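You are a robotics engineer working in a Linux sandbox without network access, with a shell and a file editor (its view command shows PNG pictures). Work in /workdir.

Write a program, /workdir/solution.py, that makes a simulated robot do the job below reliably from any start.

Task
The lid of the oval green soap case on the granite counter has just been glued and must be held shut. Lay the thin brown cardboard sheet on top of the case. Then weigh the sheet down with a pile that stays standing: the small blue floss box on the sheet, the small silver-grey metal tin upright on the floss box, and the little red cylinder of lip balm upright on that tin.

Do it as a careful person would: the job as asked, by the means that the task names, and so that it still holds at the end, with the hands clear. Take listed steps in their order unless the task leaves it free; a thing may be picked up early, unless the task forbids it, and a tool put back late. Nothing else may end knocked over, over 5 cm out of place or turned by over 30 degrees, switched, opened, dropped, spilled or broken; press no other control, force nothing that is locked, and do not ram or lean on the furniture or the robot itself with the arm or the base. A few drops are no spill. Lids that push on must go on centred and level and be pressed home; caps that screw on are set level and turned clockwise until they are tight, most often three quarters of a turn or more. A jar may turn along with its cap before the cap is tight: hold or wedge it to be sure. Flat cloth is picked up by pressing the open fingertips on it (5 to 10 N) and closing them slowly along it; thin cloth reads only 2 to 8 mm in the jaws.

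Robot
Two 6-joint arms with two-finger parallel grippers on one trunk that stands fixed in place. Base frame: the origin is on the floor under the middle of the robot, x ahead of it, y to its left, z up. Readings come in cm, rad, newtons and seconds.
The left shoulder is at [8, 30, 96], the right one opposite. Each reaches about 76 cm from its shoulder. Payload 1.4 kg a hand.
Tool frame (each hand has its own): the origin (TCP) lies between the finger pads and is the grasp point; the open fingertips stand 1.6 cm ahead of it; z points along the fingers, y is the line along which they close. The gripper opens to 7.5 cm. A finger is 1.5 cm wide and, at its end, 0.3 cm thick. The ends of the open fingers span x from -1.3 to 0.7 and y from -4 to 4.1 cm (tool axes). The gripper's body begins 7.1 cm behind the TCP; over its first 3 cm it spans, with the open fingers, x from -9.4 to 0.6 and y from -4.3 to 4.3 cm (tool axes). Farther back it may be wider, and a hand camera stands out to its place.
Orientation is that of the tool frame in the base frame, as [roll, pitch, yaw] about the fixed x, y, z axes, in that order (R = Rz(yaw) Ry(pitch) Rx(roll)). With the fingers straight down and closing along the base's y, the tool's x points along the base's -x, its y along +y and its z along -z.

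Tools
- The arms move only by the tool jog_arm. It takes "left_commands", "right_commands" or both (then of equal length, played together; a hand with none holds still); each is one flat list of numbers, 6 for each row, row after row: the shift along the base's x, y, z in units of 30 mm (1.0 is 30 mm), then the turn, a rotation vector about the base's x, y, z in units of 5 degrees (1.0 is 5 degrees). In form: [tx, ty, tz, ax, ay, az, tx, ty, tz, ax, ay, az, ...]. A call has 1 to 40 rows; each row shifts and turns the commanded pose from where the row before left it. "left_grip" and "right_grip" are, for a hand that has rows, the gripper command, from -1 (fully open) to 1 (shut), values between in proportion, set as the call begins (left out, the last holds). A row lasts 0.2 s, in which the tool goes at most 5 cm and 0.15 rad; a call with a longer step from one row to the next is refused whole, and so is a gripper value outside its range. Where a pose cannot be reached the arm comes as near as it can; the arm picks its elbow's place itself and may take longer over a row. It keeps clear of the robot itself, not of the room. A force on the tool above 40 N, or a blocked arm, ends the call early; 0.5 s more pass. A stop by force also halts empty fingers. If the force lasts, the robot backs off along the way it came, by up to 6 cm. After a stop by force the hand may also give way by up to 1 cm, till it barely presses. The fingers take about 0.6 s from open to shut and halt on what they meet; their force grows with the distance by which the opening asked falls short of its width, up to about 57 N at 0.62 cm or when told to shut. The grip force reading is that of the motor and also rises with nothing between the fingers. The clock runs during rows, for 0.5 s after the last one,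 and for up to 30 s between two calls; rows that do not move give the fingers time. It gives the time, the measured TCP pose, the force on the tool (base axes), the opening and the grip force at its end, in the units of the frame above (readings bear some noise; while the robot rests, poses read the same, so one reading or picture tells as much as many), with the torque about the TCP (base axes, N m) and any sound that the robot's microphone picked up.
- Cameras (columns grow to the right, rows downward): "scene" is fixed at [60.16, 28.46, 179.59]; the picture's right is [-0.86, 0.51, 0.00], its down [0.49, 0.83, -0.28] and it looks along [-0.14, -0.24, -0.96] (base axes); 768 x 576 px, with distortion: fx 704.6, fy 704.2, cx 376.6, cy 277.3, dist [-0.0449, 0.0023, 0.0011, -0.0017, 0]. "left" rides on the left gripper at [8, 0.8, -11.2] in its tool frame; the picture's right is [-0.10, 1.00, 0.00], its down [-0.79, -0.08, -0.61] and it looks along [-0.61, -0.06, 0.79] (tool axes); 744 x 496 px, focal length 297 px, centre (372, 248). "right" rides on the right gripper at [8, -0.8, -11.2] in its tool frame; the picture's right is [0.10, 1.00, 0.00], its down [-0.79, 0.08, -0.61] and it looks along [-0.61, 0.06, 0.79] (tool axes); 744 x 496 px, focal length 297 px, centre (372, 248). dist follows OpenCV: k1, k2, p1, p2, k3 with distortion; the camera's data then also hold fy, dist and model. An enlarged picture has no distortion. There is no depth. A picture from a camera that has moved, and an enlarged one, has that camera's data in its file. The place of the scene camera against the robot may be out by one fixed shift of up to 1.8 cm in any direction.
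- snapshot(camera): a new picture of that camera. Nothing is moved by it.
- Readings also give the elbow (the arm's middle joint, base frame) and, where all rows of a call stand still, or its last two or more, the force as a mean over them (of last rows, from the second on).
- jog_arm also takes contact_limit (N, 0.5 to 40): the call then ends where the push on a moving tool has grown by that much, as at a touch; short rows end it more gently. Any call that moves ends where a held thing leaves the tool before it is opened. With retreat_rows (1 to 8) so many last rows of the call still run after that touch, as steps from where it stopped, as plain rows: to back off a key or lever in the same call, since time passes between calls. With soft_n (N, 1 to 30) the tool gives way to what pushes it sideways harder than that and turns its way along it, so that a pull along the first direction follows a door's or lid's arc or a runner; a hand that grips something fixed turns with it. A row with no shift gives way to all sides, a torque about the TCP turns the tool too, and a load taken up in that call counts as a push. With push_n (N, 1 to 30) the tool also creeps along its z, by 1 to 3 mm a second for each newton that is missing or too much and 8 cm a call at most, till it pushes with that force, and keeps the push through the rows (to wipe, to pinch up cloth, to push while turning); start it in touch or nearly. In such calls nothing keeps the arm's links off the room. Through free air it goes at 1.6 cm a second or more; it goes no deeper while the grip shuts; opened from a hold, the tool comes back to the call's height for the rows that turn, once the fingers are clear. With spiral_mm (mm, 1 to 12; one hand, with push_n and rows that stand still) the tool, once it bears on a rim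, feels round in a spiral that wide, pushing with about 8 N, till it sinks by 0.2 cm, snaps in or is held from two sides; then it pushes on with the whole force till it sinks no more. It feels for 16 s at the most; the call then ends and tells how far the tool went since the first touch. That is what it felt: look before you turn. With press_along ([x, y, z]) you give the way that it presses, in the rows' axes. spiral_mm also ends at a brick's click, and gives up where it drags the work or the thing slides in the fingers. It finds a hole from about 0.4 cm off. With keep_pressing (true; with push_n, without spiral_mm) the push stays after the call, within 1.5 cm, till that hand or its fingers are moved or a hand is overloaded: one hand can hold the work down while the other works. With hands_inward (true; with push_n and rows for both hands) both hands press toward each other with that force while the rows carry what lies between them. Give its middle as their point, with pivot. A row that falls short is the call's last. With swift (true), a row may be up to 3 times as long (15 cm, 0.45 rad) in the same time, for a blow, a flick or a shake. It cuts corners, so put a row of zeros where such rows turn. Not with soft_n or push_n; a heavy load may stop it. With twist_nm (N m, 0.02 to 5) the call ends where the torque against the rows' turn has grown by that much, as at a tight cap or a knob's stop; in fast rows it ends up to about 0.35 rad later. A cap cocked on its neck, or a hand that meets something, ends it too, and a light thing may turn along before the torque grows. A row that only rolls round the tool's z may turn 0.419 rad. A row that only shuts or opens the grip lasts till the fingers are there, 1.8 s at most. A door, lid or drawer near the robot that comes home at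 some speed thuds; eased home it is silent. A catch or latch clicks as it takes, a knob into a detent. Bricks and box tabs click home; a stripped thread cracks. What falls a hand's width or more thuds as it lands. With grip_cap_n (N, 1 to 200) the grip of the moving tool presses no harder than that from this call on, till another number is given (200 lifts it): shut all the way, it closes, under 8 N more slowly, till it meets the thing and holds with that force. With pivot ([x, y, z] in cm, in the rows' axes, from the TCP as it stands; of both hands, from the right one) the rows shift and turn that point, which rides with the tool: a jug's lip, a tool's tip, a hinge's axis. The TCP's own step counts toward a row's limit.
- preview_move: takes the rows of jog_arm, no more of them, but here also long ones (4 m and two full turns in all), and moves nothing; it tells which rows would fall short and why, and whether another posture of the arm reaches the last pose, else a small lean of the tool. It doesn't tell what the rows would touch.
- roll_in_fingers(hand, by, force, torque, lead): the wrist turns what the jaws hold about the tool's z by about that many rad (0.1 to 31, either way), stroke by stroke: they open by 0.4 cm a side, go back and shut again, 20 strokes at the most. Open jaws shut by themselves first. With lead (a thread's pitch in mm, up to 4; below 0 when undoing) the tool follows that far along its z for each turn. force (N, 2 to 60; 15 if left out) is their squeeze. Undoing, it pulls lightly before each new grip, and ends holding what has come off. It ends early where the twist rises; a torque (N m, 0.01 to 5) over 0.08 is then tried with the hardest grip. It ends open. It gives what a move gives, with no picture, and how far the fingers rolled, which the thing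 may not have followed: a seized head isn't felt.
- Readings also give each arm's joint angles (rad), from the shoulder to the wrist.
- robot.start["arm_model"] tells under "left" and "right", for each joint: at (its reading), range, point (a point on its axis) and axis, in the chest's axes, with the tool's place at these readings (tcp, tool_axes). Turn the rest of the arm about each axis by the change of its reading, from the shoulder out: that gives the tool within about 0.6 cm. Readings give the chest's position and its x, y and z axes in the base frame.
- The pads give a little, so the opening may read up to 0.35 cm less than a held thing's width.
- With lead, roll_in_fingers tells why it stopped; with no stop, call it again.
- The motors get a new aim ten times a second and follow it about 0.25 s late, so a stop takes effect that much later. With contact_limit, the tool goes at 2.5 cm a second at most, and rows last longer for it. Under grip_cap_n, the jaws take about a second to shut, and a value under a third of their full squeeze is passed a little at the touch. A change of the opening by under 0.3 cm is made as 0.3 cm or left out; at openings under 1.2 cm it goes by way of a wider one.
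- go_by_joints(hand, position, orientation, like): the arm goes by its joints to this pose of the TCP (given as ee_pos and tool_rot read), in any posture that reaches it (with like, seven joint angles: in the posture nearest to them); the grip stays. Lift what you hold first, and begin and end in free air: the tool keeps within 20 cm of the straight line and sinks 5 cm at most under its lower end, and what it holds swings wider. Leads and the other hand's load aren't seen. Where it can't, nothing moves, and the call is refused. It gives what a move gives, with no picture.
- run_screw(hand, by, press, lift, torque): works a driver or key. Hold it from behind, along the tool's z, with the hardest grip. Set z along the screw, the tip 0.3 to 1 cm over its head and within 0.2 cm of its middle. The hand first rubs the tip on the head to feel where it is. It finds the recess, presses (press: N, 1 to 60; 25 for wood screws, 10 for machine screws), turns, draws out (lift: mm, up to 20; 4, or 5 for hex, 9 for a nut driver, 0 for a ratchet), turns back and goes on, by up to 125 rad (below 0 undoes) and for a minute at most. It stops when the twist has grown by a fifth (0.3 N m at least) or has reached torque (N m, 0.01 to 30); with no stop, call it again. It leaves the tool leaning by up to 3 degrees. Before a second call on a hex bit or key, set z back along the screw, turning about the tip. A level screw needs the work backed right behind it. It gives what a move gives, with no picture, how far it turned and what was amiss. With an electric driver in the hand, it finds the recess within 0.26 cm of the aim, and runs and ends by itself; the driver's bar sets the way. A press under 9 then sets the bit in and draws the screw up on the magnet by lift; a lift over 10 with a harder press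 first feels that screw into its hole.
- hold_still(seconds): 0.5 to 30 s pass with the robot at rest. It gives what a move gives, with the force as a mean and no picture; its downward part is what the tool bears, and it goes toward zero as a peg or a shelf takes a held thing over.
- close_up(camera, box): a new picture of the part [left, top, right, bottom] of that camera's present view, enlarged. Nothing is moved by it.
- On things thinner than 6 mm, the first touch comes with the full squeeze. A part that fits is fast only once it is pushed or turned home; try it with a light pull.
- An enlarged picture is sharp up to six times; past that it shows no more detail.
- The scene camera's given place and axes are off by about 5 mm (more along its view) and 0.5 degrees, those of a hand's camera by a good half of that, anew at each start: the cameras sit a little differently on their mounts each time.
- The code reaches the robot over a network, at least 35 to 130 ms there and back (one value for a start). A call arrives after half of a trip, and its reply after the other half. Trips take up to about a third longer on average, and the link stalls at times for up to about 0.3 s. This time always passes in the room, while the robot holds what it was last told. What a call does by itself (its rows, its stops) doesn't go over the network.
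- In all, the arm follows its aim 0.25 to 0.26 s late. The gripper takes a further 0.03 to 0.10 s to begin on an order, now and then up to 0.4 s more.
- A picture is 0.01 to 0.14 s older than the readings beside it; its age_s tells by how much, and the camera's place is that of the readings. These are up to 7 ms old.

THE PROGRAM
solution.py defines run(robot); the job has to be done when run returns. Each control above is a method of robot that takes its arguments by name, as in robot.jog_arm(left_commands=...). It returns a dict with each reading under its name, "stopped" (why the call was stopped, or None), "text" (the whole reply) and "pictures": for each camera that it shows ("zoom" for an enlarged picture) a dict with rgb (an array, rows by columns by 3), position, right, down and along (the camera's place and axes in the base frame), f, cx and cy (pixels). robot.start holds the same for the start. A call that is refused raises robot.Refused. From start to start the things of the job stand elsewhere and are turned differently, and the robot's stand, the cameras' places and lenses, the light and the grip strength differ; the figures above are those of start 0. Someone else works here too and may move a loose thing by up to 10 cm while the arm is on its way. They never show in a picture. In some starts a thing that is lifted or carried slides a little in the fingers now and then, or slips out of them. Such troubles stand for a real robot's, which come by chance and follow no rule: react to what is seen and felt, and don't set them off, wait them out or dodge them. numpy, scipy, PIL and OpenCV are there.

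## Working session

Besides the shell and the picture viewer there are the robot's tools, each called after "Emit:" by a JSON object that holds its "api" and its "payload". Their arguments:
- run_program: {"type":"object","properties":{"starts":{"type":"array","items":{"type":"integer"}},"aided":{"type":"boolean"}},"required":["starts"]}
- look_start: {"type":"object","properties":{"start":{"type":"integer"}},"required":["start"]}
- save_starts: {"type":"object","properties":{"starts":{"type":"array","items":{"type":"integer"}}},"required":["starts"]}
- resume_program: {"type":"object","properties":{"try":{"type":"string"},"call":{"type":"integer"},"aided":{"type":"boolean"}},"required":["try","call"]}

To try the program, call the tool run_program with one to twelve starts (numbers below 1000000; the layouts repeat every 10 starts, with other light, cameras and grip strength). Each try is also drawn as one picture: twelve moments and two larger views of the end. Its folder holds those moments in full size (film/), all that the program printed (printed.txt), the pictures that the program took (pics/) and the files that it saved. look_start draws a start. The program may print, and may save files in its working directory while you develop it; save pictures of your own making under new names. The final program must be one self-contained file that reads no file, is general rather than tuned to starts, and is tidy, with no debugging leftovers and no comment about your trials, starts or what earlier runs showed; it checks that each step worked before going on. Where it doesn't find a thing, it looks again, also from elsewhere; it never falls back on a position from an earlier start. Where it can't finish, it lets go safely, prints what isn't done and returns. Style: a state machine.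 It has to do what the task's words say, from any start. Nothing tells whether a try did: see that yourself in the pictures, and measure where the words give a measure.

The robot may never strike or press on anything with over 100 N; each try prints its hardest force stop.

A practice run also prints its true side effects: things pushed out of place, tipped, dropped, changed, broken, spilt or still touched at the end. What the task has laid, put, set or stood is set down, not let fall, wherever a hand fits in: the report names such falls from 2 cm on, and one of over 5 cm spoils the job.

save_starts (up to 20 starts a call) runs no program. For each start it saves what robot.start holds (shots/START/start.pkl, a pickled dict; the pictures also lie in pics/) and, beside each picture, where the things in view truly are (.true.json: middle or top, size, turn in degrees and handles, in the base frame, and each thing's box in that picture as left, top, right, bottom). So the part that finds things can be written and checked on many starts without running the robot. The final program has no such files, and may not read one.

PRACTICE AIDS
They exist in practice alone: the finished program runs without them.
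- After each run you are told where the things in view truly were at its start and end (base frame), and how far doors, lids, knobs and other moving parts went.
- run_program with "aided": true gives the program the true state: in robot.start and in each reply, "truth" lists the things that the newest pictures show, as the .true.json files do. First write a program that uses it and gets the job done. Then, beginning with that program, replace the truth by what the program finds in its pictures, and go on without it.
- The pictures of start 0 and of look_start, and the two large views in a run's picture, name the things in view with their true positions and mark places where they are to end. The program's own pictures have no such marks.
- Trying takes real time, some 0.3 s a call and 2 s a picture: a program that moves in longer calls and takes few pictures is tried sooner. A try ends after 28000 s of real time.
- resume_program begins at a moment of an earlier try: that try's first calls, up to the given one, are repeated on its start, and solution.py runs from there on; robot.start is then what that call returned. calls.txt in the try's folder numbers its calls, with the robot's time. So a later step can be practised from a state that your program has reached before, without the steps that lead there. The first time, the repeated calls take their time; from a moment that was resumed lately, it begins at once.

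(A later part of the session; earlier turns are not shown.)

Emit:
{"api": "run_program", "payload": {"starts": [1,8], "aided": true}}

```text
start 1: the program ran to its end; ended at 322 s after 219 calls; force stops 0; side effects: none; picture: runs/011_start1/film.png
truly, at the start (base frame, cm): cardboard sheet middle [45.5, 18.2, 86.2], turned -90.0 degrees; soap box middle [64.0, 10.1, 88.0], turned 179.0 degrees; floss box middle [53.3, 48.0, 87.5], turned -86.0 degrees; small tin middle [51.9, 36.1, 89.5], turned 13.0 degrees; lip balm middle [49.0, 29.1, 89.0], turned -90.0 degrees; body lotion bottle middle [50.0, 56.0, 93.3], turned -40.0 degrees; body lotion pump middle [49.7, 55.6, 103.0], slid to -0.0 (shut 0.0, open 1.3); hand wash bottle middle [57.5, 56.2, 91.8], turned -10.0 degrees; hand wash pump middle [57.4, 55.9, 100.0], slid to -0.0 (shut 0.0, open 1.3); stand mirror glass middle [56.5, -37.5, 58.5], turned to 0.0 degrees (shut -30.0, open 45.0); soap tub middle [68.5, 53.6, 89.0], turned -90.0 degrees; round soap cake middle [68.5, 53.6, 90.5], turned -90.0 degrees; cleaning alcohol bottle middle [64.5, -45.2, 64.4], turned -100.0 degrees; bag of rags middle [60.8, -54.8, 66.5]; wooden box middle [46.5, -48.2, 55.0], turned -87.0 degrees; stand mirror middle [56.3, -37.5, 54.3], turned -82.0 degrees
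truly, at the end (base frame, cm): cardboard sheet middle [64.0, 10.1, 90.2], turned -65.0 degrees; soap box middle [64.0, 10.1, 88.0], turned 179.0 degrees; floss box middle [63.8, 10.1, 91.9], turned 162.0 degrees; small tin middle [47.0, 9.3, 89.5], turned -63.0 degrees; lip balm middle [49.0, 29.2, 89.0], turned -89.0 degrees; body lotion pump middle [49.7, 55.6, 103.0], slid to -0.0 (shut 0.0, open 1.3); body lotion bottle middle [50.0, 56.0, 93.3], turned -40.0 degrees; hand wash pump middle [57.4, 55.9, 100.0], slid to -0.0 (shut 0.0, open 1.3)
truly, parts that move: body lotion pump slides from 0 (shut) to 13 (open) mm: -0 at the start, -0 to -0 on the way, -0 at the end; hand wash pump slides from 0 (shut) to 13 (open) mm: -0 at the start, -0 to -0 on the way, -0 at the end; stand mirror glass turns from -30 (shut) to 45 (open) degrees: 0 at the start, 0 to 0 on the way, 0 at the end; washbasin tap turns from 0 (shut) to 120 (open) degrees: 0 at the start, 0 to 0 on the way, 0 at the end
SURVEY: the floss box is not to be seen
SURVEY: the floss box is not to be seen
SURVEY: the floss box is not to be seen
SURVEY: the floss box is not to be seen
Not done: floss box, tin, lip balm
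stacked 2 setbacks 4 detours 1 calls 219 real 521s

start 8: the program ran to its end; ended at 239 s after 157 calls; force stops 0; side effects: none; picture: runs/011_start8/film.png
truly, at the start (base frame, cm): cardboard sheet middle [50.5, 13.2, 86.2], turned -90.0 degrees; soap box middle [62.9, 4.6, 88.0], turned -95.0 degrees; floss box middle [51.2, 34.3, 87.5], turned -21.0 degrees; small tin middle [61.1, 40.1, 89.5], turned -26.0 degrees; lip balm middle [54.0, 24.1, 89.0], turned -90.0 degrees; body lotion bottle middle [55.0, 51.0, 93.3], turned -40.0 degrees; body lotion pump middle [54.7, 50.6, 103.0], slid to -0.0 (shut 0.0, open 1.3); hand wash bottle middle [62.5, 51.2, 91.8], turned -10.0 degrees; hand wash pump middle [62.4, 50.9, 100.0], slid to -0.0 (shut 0.0, open 1.3); lid middle [69.5, -50.2, 77.7], turned -100.0 degrees; soap tub middle [73.5, 48.6, 89.0], turned -90.0 degrees; round soap cake middle [73.5, 48.6, 90.5], turned -90.0 degrees; stand mirror glass middle [61.5, -42.5, 58.5], turned to 0.0 degrees (shut -30.0, open 45.0); wooden box middle [51.5, -53.2, 55.0], turned -87.0 degrees; cleaning alcohol bottle middle [69.5, -50.2, 64.4], turned -100.0 degrees
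truly, at the end (base frame, cm): cardboard sheet middle [63.1, 4.4, 90.2], turned -47.0 degrees; soap box middle [62.9, 4.6, 88.0], turned -95.0 degrees; floss box middle [63.4, 4.4, 91.9], turned -25.0 degrees; small tin middle [61.1, 40.1, 89.5], turned -26.0 degrees; lip balm middle [54.0, 24.2, 89.0], turned -89.0 degrees; soap sliver middle [88.0, 5.0, 86.3], turned -90.0 degrees; nail brush middle [93.2, 10.5, 88.8], turned 0.0 degrees; body lotion bottle middle [55.0, 51.0, 93.3], turned -40.0 degrees; body lotion pump middle [54.7, 50.6, 103.0], slid to -0.0 (shut 0.0, open 1.3); hand wash pump middle [62.4, 50.9, 100.0], slid to -0.0 (shut 0.0, open 1.3); hand wash bottle middle [62.5, 51.2, 91.8], turned -10.0 degrees; round soap cake middle [73.5, 48.6, 90.5], turned -90.0 degrees; soap tub middle [73.5, 48.6, 89.0], turned -90.0 degrees
truly, parts that move: body lotion pump slides from 0 (shut) to 13 (open) mm: -0 at the start, -0 to -0 on the way, -0 at the end; hand wash pump slides from 0 (shut) to 13 (open) mm: -0 at the start, -0 to -0 on the way, -0 at the end; stand mirror glass turns from -30 (shut) to 45 (open) degrees: 0 at the start, 0 to 0 on the way, 0 at the end; washbasin tap turns from 0 (shut) to 120 (open) degrees: 0 at the start, 0 to 0 on the way, 0 at the end
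SURVEY: row 1 steps farther than a row can; nothing moved
RECOVER: row 1 steps farther than a row can; nothing moved
RECOVER: row 1 steps farther than a row can; nothing moved
RECOVER: row 1 steps farther than a row can; nothing moved
Not done: tin, lip balm
stacked 3 setbacks 4 detours 0 calls 153 real 352s
```

```bash
cd /workdir; cat > dev/lg.sh <<'EOF'
#!/bin/sh
# usage: lg.sh run-prefix from-regex [exclude-regex]
sed -n "/$2/,\$p" /workdir/runs/$1*/log.txt | grep -v "${3:-XXXX}" | sed 's/\([ \[-]\)0\./\1./g; s/\([ecv]\)0\./\1./g; s/  */ /g; s/cardboard //; s/soap //; s/lip //; s/ box//; s/\[ /[/g; s/ \]/]/g' | cut -c1-140
EOF
chmod +x dev/lg.sh; dev/lg.sh 011_start8 'floss box left' 'hand \(tin\|lip\|card\|soap\).*[0-9]$\|v0.00'; dev/lg.sh 011_start1 'tin left' 'slide\|locate\|hand \(lip\|card\|soap\|floss\)' | head -40
```

```text
 floss left merit -.47 hold [. . 2.3] yaw -21>-25 pitch 50 spot [61.2 4.43 88.57]
REACH call 93 t=147
 locate left ok doubt .26 d[.06 .03 -.01] r[-.1 . -.]
 fit#139 hand flossx1 d[-.07 -.01 .02] r[. . .] e.92 c.69 v1.00
 fit#145 hand flossx1 d[-.07 -.01 .02] r[. . .] e.92 c.69 v1.00
 locate left ok doubt .20 d[.08 .07 -.03] r[-. -. .]
 fit#150 hand flossx1 d[.11 -.16 -.] r[. . -.1] e.89 c.77 v1.00
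 fit#156 hand flossx1 d[.11 -.16 -.] r[. . -.1] e.89 c.77 v1.00
 slide [2.18 -1.05 -1.68] [-.1 .1 .2] got [2.17 -.96 -1.79] [.2 .1 .1]
 locate left ok doubt .16 d[.02 .04 -.03] r[. -. .]
 fit#161 hand flossx1 d[.03 .01 .04] r[. . .3] e.89 c.83 v1.00
 fit#167 hand flossx1 d[.03 .01 .04] r[. . .3] e.89 c.83 v1.00
 slide [2.68 -1.19 -2.28] [-.4 -.1 .3] got [2.71 -1.16 -2.27] [-.4 -.2 .5]
GRASP call 104 t=164
 locate left ok doubt .14 d[.01 .02 -.01] r[-. . .]
 fit#172 hand flossx1 d[-.08 .09 .01] r[. . .1] e.74 c.95 v1.00
 fit#178 hand flossx1 d[-.08 .09 .01] r[. . .] e.73 c.95 v1.00
 slide [-.2 .02 .04] [-. .1 -.3] got [-.36 .09 -.08] [-.2 .6 -.2]
 slide [.16 -.07 .12] [.2 -.5 -.1] got [.3 -.04 .15] [.2 -.8 -.2]
 slide [. . 2.] [. . .] got [-.19 -.03 1.37] [-.2 .8 .1]
 locate left ok doubt .11 d[. -.01 -.02] r[-. . -.]
 fit#179 hand flossx1 d[-.11 .08 .05] r[. -.1 -.1] e.89 c.95 v1.00
 opening 6.17
CARRY call 111 t=172
ALIGN call 112 t=180
 locate left ok doubt .18 d[-. .01 -.03] r[. . -.]
 fit#188 hand flossx1 d[.36 -.14 .12] r[.3 .7 -.] e.21 c.20 v1.00 GONE
 slide [-.02 -.35 -.45] [-.1 -.2 -.3] got [.1 -.27 -.31] [-.2 -.8 -.3]
 locate left -- doubt .15 d[. . .] r[. . .]
 fit#198 hand flossx1 d[.34 -.14 .73] r[1.6 3.4 -.] e.23 c.08 v1.00 GONE
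 slide [-.17 -.13 -.8] [.1 .5 -.2] got [.11 -.34 -.1] [-.6 -.8 -.2]
 slide [-.27 .21 -.7] [.7 1.4 .] got [.14 .26 -.02] [.2 .2 .3]
 slide [-.42 -.05 -.67] [.5 1.1 -.2] got [.02 -.22 -.07] [-.3 -.2 -.2]
 slide [-.43 .17 -.61] [.8 1.3 .] got [-.12 -.02 -.03] [.1 .2 .1]
 slide [-.31 .19 -.58] [.7 1.2 -.1] got [-.11 .19 .02] [.1 .2 .]
 slide [-.2 -. -.6] [.6 1. -.1] got [-.24 -.04 .05] [.5 .8 -.3]
 locate left -- doubt .15 d[. . .] r[. . .]
 fit#208 hand flossx1 d[.4 -.15 .88] r[2. 4.1 -.] e.28 c.06 v1.00 GONE
 slide [-.23 .24 -.8] [.1 .2 .1] got [.27 .05 .11] [-1. -1.7 -.]
 slide [-.5 .19 -.92] [1.1 1.9 .1] got [-.17 -.02 -.04] [.2 .5 .1]
 slide [-.34 .21 -.88] [.9 1.4 -.] got [-. .02 -.07] [.1 .1 -.]
 slide [-.33 .18 -.81] [.8 1.3 .] got [-.07 .05 -.03] [. .2 -.]
 slide [-.26 .13 -.78] [.7 1.1 .] got [-.06 .01 -.02] [. -.1 -.1]
 slide [-.2 .13 -.76] [.7 1.2 .1] got [-.32 .14 .07] [.8 1.1 -.]
 locate left ok doubt .15 d[.01 -.06 .03] r[-. -. -.]
 fit#218 hand flossx1 d[-.16 .01 .96] r[1.8 3.7 .] e.23 c.07 v1.00 GONE
 slide [.09 .04 -.85] [-.1 . .] got [.42 -.19 .03] [-.9 -1.4 -.1]
 slide [-.33 .22 -.88] [.9 1.4 .1] got [.31 -.13 -.07] [-.5 -.9 .]
 slide [-.63 .36 -.8] [1.3 2.3 .1] got [-.39 .19 .08] [1. 1.4 -.2]
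 slide [-.25 .17 -.88] [.4 .8 .3] got [.37 -.12 -.03] [-.7 -1.1 .3]
 slide [-.62 .29 -.85] [1. 1.9 -.1] got [-.01 -.02 -.05] [-.2 -.5 .]
 slide [-.6 .31 -.8] [1.3 2.4 -.1] got [-.5 .3 .07] [1. 2. .]
SET_DOWN call 139 t=215
 slide [-.1 . -.63] [.1 .2 -.] got [.49 -.33 -.02] [-.8 -1.8 -.1]
 slide [-.59 .34 -.63] [.5 1.1 -.] got [-.35 .27 .06] [-.2 -.3 -.]
 slide [-.24 .07 -.63] [.7 1.3 .] got [-.37 .04 .01] [.6 1.1 .]
 slide [.13 .03 -.63] [.4 .7 .] got [. .13 .03] [.4 .9 .1]
 slide [.13 -.11 -.63] [.2 .3 -.] got [.48 -.34 -.01] [-.4 -.8 -.2]
 slide [-.35 .23 -.63] [.4 .7 .1] got [.24 .07 .04] [-.5 -1.1 .2]
 slide [-.59 .16 -.63] [.6 1.2 -.] got [-.22 -.09 -.] [-.1 -.2 -.2]
 slide [-.37 .25 -.63] [.7 1.3 .] got [-.06 .17 -.09] [.1 .2 .1]
 locate left -- doubt .14 d[. . .] r[. . .]
 fit#228 hand flossx1 d[.23 -.07 -.4] r[-.1 -.2 -.] e.16 c.44 v1.00 GONE
RELEASE call 149 t=232
 !! 150 left hand out of reach, approached as far as the arm can: row 1 (row 1: the arm can't take that pose from this posture; short by .0 
 slide [-5.08 2.37 4.19] [. . .] got [-6.16 3.15 1.22] [.2 .8 .]
 locate left ok doubt .13 d[-.01 -.05 -.02] r[. . -.]
SURVEY call 153 t=239
RECOVER call 153 t=239
RECOVER call 153 t=239
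RECOVER call 153 t=239
 tin left merit -.21 hold [. . 5.2] yaw 50>-25 pitch 45 spot [48.4 10.04 84.59]
REACH call 98 t=149
 fit#141 hand tinx1 d[-.15 -.11 .07] r[. . .] e.60 c.54 v.97
 fit#145 hand tinx1 d[-.15 -.11 .07] r[. . .] e.60 c.54 v.97
 fit#152 hand tinx1 d[. .01 .01] r[. . .] e.62 c.56 v.96
 fit#156 hand tinx1 d[. .01 .01] r[. . .] e.62 c.56 v.96
 fit#163 hand tinx1 d[.03 .2 -.02] r[. . .] e.63 c.54 v1.00
 fit#167 hand tinx1 d[.03 .2 -.01] r[. . .] e.63 c.54 v1.00
GRASP call 109 t=194
 fit#174 hand tinx1 d[-.14 -.28 .01] r[. . .] e.51 c.55 v1.00
 fit#178 hand tinx1 d[-.13 -.27 .01] r[. . .] e.49 c.55 v1.00
 fit#179 hand tinx1 d[-.07 .24 .01] r[-.7 .3 .] e.57 c.70 v1.00
 opening 4.74
CARRY call 118 t=205
ALIGN call 119 t=214
 fit#188 hand tinx1 d[.04 -.01 -.] r[-. -.2 -.] e.80 c.92 v1.00
 fit#197 hand tinx1 d[.02 -. -.] r[-. -.2 -.] e.82 c.92 v1.00
 fit#206 hand tinx1 d[-.01 .01 -.] r[-.1 -.2 .] e.79 c.91 v1.00
SET_DOWN call 132 t=226
 fit#215 hand tinx1 d[. -.01 .01] r[.1 .2 .] e.54 c.89 v1.00
RELEASE call 136 t=230
SURVEY call 140 t=236
 fit#216 zoom sheetx1 d[. . .] r[. . -.] e.80 c1.00 v1.00
 fit#220 zoom flossx1 d[-. .04 .] r[. . -.1] e.50 c.91 v1.00
 fit#224 zoom tinx1 d[.14 . .] r[. . .] e.55 c1.00 v1.00
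 fit#226 zoom balmx1 d[-.08 .03 .] r[. . .] e.79 c1.00 v1.00
PLAN call 146 t=240
 floss left merit -1.14 hold [. . 2.3] yaw 94>-18 pitch 50 spot [65.58 10.82 88.99]
REACH call 146 t=240
 fit#233 hand tinx1 d[. . .] r[. . .] e.00 c.00 v.00 BAD
 fit#244 hand tinx1 d[. . .] r[. . .] e.00 c.00 v.00 BAD
 fit#255 hand tinx1 d[. . .] r[. . .] e.00 c.00 v.00 BAD
GRASP call 162 t=264
 fit#266 hand tinx1 d[. . .] r[. . .] e.00 c.00 v.00 BAD
 opening 6.16
CARRY call 170 t=274
ALIGN call 172 t=287
 fit#276 hand tinx1 d[. . .] r[. . .] e.00 c.00 v.00 BAD
 fit#286 hand tinx1 d[. . .] r[. . .] e.00 c.00 v.00 BAD
 fit#296 hand tinx1 d[. . .] r[. . .] e.00 c.00 v.00 BAD
```

```bash
cd /workdir && ls && wc -l src/*.py dev/*.py && cat src/10_shapes.py
```

```text
__pycache__
build.sh
dev
pics
runs
shots
solution.py
src
start0
   210 src/10_shapes.py
   237 src/20_vision.py
   161 src/30_counter.py
   250 src/40_arm.py
   236 src/50_planning.py
   352 src/60_job.py
    76 dev/debug.py
    39 dev/exp_cal.py
    17 dev/exp_fric.py
    32 dev/exp_grip.py
    25 dev/exp_prev.py
    33 dev/kin.py
    21 dev/lib.py
    13 dev/mont.py
    15 dev/ov.py
     8 dev/show.py
    21 dev/t1.py
    21 dev/t10.py
    19 dev/t11.py
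    12 dev/t12.py
    13 dev/t13.py
    40 dev/t14.py
    18 dev/t15.py
    29 dev/t16.py
    23 dev/t17.py
    23 dev/t18.py
    22 dev/t19.py
    22 dev/t2.py
    22 dev/t3.py
    22 dev/t4.py
    21 dev/t5.py
    16 dev/t6.py
     9 dev/t7.py
    19 dev/t8.py
    11 dev/t9.py
    57 dev/vis.py
  2165 total
"""Hold the soap case's lid shut: lay the cardboard sheet on it and pile floss box, tin and lip balm on top.

Lengths are in cm and angles in rad. Places are kept in the scene camera's version of the base frame. Each hand
learns where it truly is in that frame by matching its camera's pictures to the pattern of the granite.
"""
import copy
from collections import namedtuple
from enum import Enum, auto
from functools import cache, cached_property, reduce
from itertools import product

import cv2
import numpy as np
from scipy.optimize import least_squares
from scipy.spatial import ConvexHull
from scipy.spatial.distance import cdist
from scipy.spatial.transform import Rotation

DEG = np.pi / 180
UP = np.array([0.0, 0.0, 1.0])


class Trouble(Exception):
    """A step did not go as planned."""


# ---------------------------------------------------------------- poses and shapes

def rotation(vector):
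    return Rotation.from_rotvec(vector).as_matrix()


def turn_of(matrix):
    return Rotation.from_matrix(matrix).as_rotvec()


def heading(vector):
    return np.arctan2(vector[..., 1], vector[..., 0])


def level(yaw):
    return np.stack([np.cos(yaw), np.sin(yaw), np.zeros_like(yaw)], -1)


def combinations(*choices):
    """Every combination of the choices, as one array for each of them."""
    return [values.ravel() for values in np.meshgrid(*choices, indexing="ij")]


class Pose(namedtuple("Pose", "p R")):
    """A rigid frame, or an array of them: origin p, axes in the columns of R."""

    def __call__(self, points):
        return points @ self.R.swapaxes(-1, -2) + (self.p[..., None, :] if np.ndim(points) > 1 else self.p)

    def __matmul__(self, other):
        return Pose((self.R @ other.p[..., None])[..., 0] + self.p, self.R @ other.R)

    def inverse(self):
        back = self.R.swapaxes(-1, -2)
        return Pose(-(back @ self.p[..., None])[..., 0], back)

    def at(self, index):
        return Pose(self.p[index], self.R[index])

    def shifted(self, shift):
        return Pose(self.p + shift, self.R)

    def twisted(self, twist):
        """Shifted by the first half of the twist and turned about its own origin by the second."""
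        return Pose(self.p + twist[..., :3], rotation(twist[..., 3:]) @ self.R)

    def twist_to(self, other):
        return np.concatenate([other.p - self.p, turn_of(other.R @ self.R.swapaxes(-1, -2))], -1)

    @property
    def tilt(self):
        return np.arccos(np.clip(self.R[..., 2, 2], -1, 1))


def standing(position, yaw=0.0):
    return Pose(np.array(position, float), rotation(np.multiply.outer(yaw, UP)))


def aimed(position, yaw, pitch, roll=0.0):
    """Tool pose whose fingers point `pitch` up from straight down, toward `yaw`."""
    angles = np.stack(np.broadcast_arrays(yaw, np.pi - pitch, roll), -1)
    axes = Rotation.from_euler("ZYZ", angles).as_matrix()
    return Pose(np.broadcast_to(position, angles.shape).astype(float), axes)


ORIGIN = standing((0, 0, 0))


class Solid:
    """A convex body, given by its corners."""

    def __init__(self, corners):
        self.corners = np.array(corners, float)
        self.hull = ConvexHull(self.corners)
        self.planes = np.unique(self.hull.equations.round(4), axis=0)
        self.middle = (self.corners.min(0) + self.corners.max(0)) / 2
        self.radius = np.linalg.norm(self.corners - self.middle, axis=1).max()

    def distance(self, points):
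        """Lower bound of the distance from points in the body's frame; negative inside."""
        return (points @ self.planes[:, :3].T + self.planes[:, 3]).max(-1)

    @cached_property
    def skin(self):
        """Points, about a centimetre apart, along the body's edges and across its faces."""
        starts, ends = (self.corners[np.roll(self.hull.simplices, k, 1).ravel()] for k in (0, 1))
        points = np.concatenate([np.linspace(a, b, 2 + int(np.linalg.norm(b - a))) for a, b in zip(starts, ends)])
        points = points[np.argsort(-np.linalg.norm(points - self.middle, axis=1))]
        return points[np.unique(np.floor((points - self.middle) / 1.3), axis=0, return_index=True)[1]]

    def hides(self, eye, points):
        """Whether the body lies between the eye and each point, all in the body's frame."""
        start = self.planes[:, :3] @ eye + self.planes[:, 3]
        rate = (points - eye) @ self.planes[:, :3].T
        crossing = -start / np.where(np.abs(rate) < 1e-9, 1e-9, rate)
        enter = np.where(rate < 0, crossing, 0).max(1)
        leave = np.where(rate >= 0, crossing, 1).min(1)
        return enter < leave


def block(xs, ys, zs):
    return Solid([(x, y, z) for x in xs for y in ys for z in zs])


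def lathe(half_x, half_y, profile, sides=32):
    """Oval body from (relative radius, height) pairs."""
    angles = np.arange(sides) * 2 * np.pi / sides
    return Solid([(k * half_x * np.cos(a), k * half_y * np.sin(a), z) for k, z in profile for a in angles])


def bevelled_block(half_x, half_y, height, bevel):
    insets = ((0, bevel, bevel), (bevel, 0, bevel), (bevel, bevel, 0))
    return Solid([(sx * (half_x - a), sy * (half_y - b), z) for a, b, c in insets
                  for sx in (-1, 1) for sy in (-1, 1) for z in (c, height - c)])


def can(radius, height, bevel):
    k = 1 - bevel / radius
    return lathe(radius, radius, [(k, 0), (1, bevel), (1, height - bevel), (k, height)])


# ---------------------------------------------------------------- the things of the job

def ramp(value, low, high):
    return np.clip((value - low) / (high - low), 0, 1)


def is_green(r, g, b):
    return ramp((g - np.maximum(r, b)) / (g + 15), 0.08, 0.25)


def is_blue(r, g, b):
    return ramp((b - np.maximum(r, g)) / (b + 15), 0.15, 0.38)


def is_label(r, g, b):
    return ramp((b - g) / (r + 15), -0.12, -0.05) * ramp(r, 90, 130)


def is_granite(r, g, b):
    return ramp((r - b) / (r + 15), 0.15, 0.3) * ramp(r - g, 0, 5)


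def is_red(r, g, b):
    return ramp((r - np.maximum(g, b)) / (r + 15), 0.42, 0.58)


def is_cardboard(r, g, b):
    yellow, orange = (g - b) / (r + 15), (r - g) / (r + 15)
    return ramp(yellow, 0.17, 0.25) * ramp(orange, 0.05, 0.12) * ramp(orange, 0.42, 0.34) * ramp(r, 50, 80)


def is_metal(r, g, b):
    top, bottom = np.maximum(np.maximum(r, g), b), np.minimum(np.minimum(r, g), b)
    return ramp((top - bottom) / (top + 30), 0.32, 0.2) * ramp(top, 215, 180) * ramp(top, 15, 35)


def is_dark(r, g, b):
    return ramp(np.maximum(np.maximum(r, g), b), 130, 90)


# A thing's origin is the middle of its foot. `side` and `top` list the (solid, colour) patches that it shows from
# there. `period` is the turn after which it looks the same (0: round). `grips` tell where to hold it: how high, and
# how far short of its middle.
Thing = namedtuple("Thing", "name solid size side top period grips")


def make_thing(name, solid, colour, period, grips=(), top=None):
    side = ((solid, colour),)
    return Thing(name, solid, tuple(np.ptp(solid.corners, axis=0)), side, top or side, period, grips)


CASE = make_thing("soap case", lathe(6.45, 4.6, [(0.66, 0), (0.93, 1), (1, 2.35), (0.95, 3.35), (0.63, 4)]),
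                  is_green, np.pi)
SHEET = make_thing("cardboard sheet", block((-9.25, 9.25), (-5, 5), (0, 0.4)), is_cardboard, np.pi)
FLOSS = make_thing("floss box", bevelled_block(2.9, 3.1, 3.0, 0.2), is_blue, 2 * np.pi, ((1.9, 0), (2.3, 0), (2.3, 1.2)),
                   top=((block((-2.85, 2.85), (-3.05, 0), (0.1, 2.9)), is_blue),
                        (block((-2.75, 2.75), (0, 2.95), (2.98, 3)), is_label)))
TIN = make_thing("tin", can(2.4, 7.0, 0.15), is_metal, 0, ((4.2, 0), (5.2, 0)),
                 top=((lathe(2.35, 2.35, [(1, 6.9), (1, 6.95)]), is_metal),))
BALM = make_thing("lip balm", can(1.6, 6.0, 0.15), is_red, 0, ((3.6, 0), (4.5, 0)))
PILE = (CASE, SHEET, FLOSS, TIN, BALM)
```

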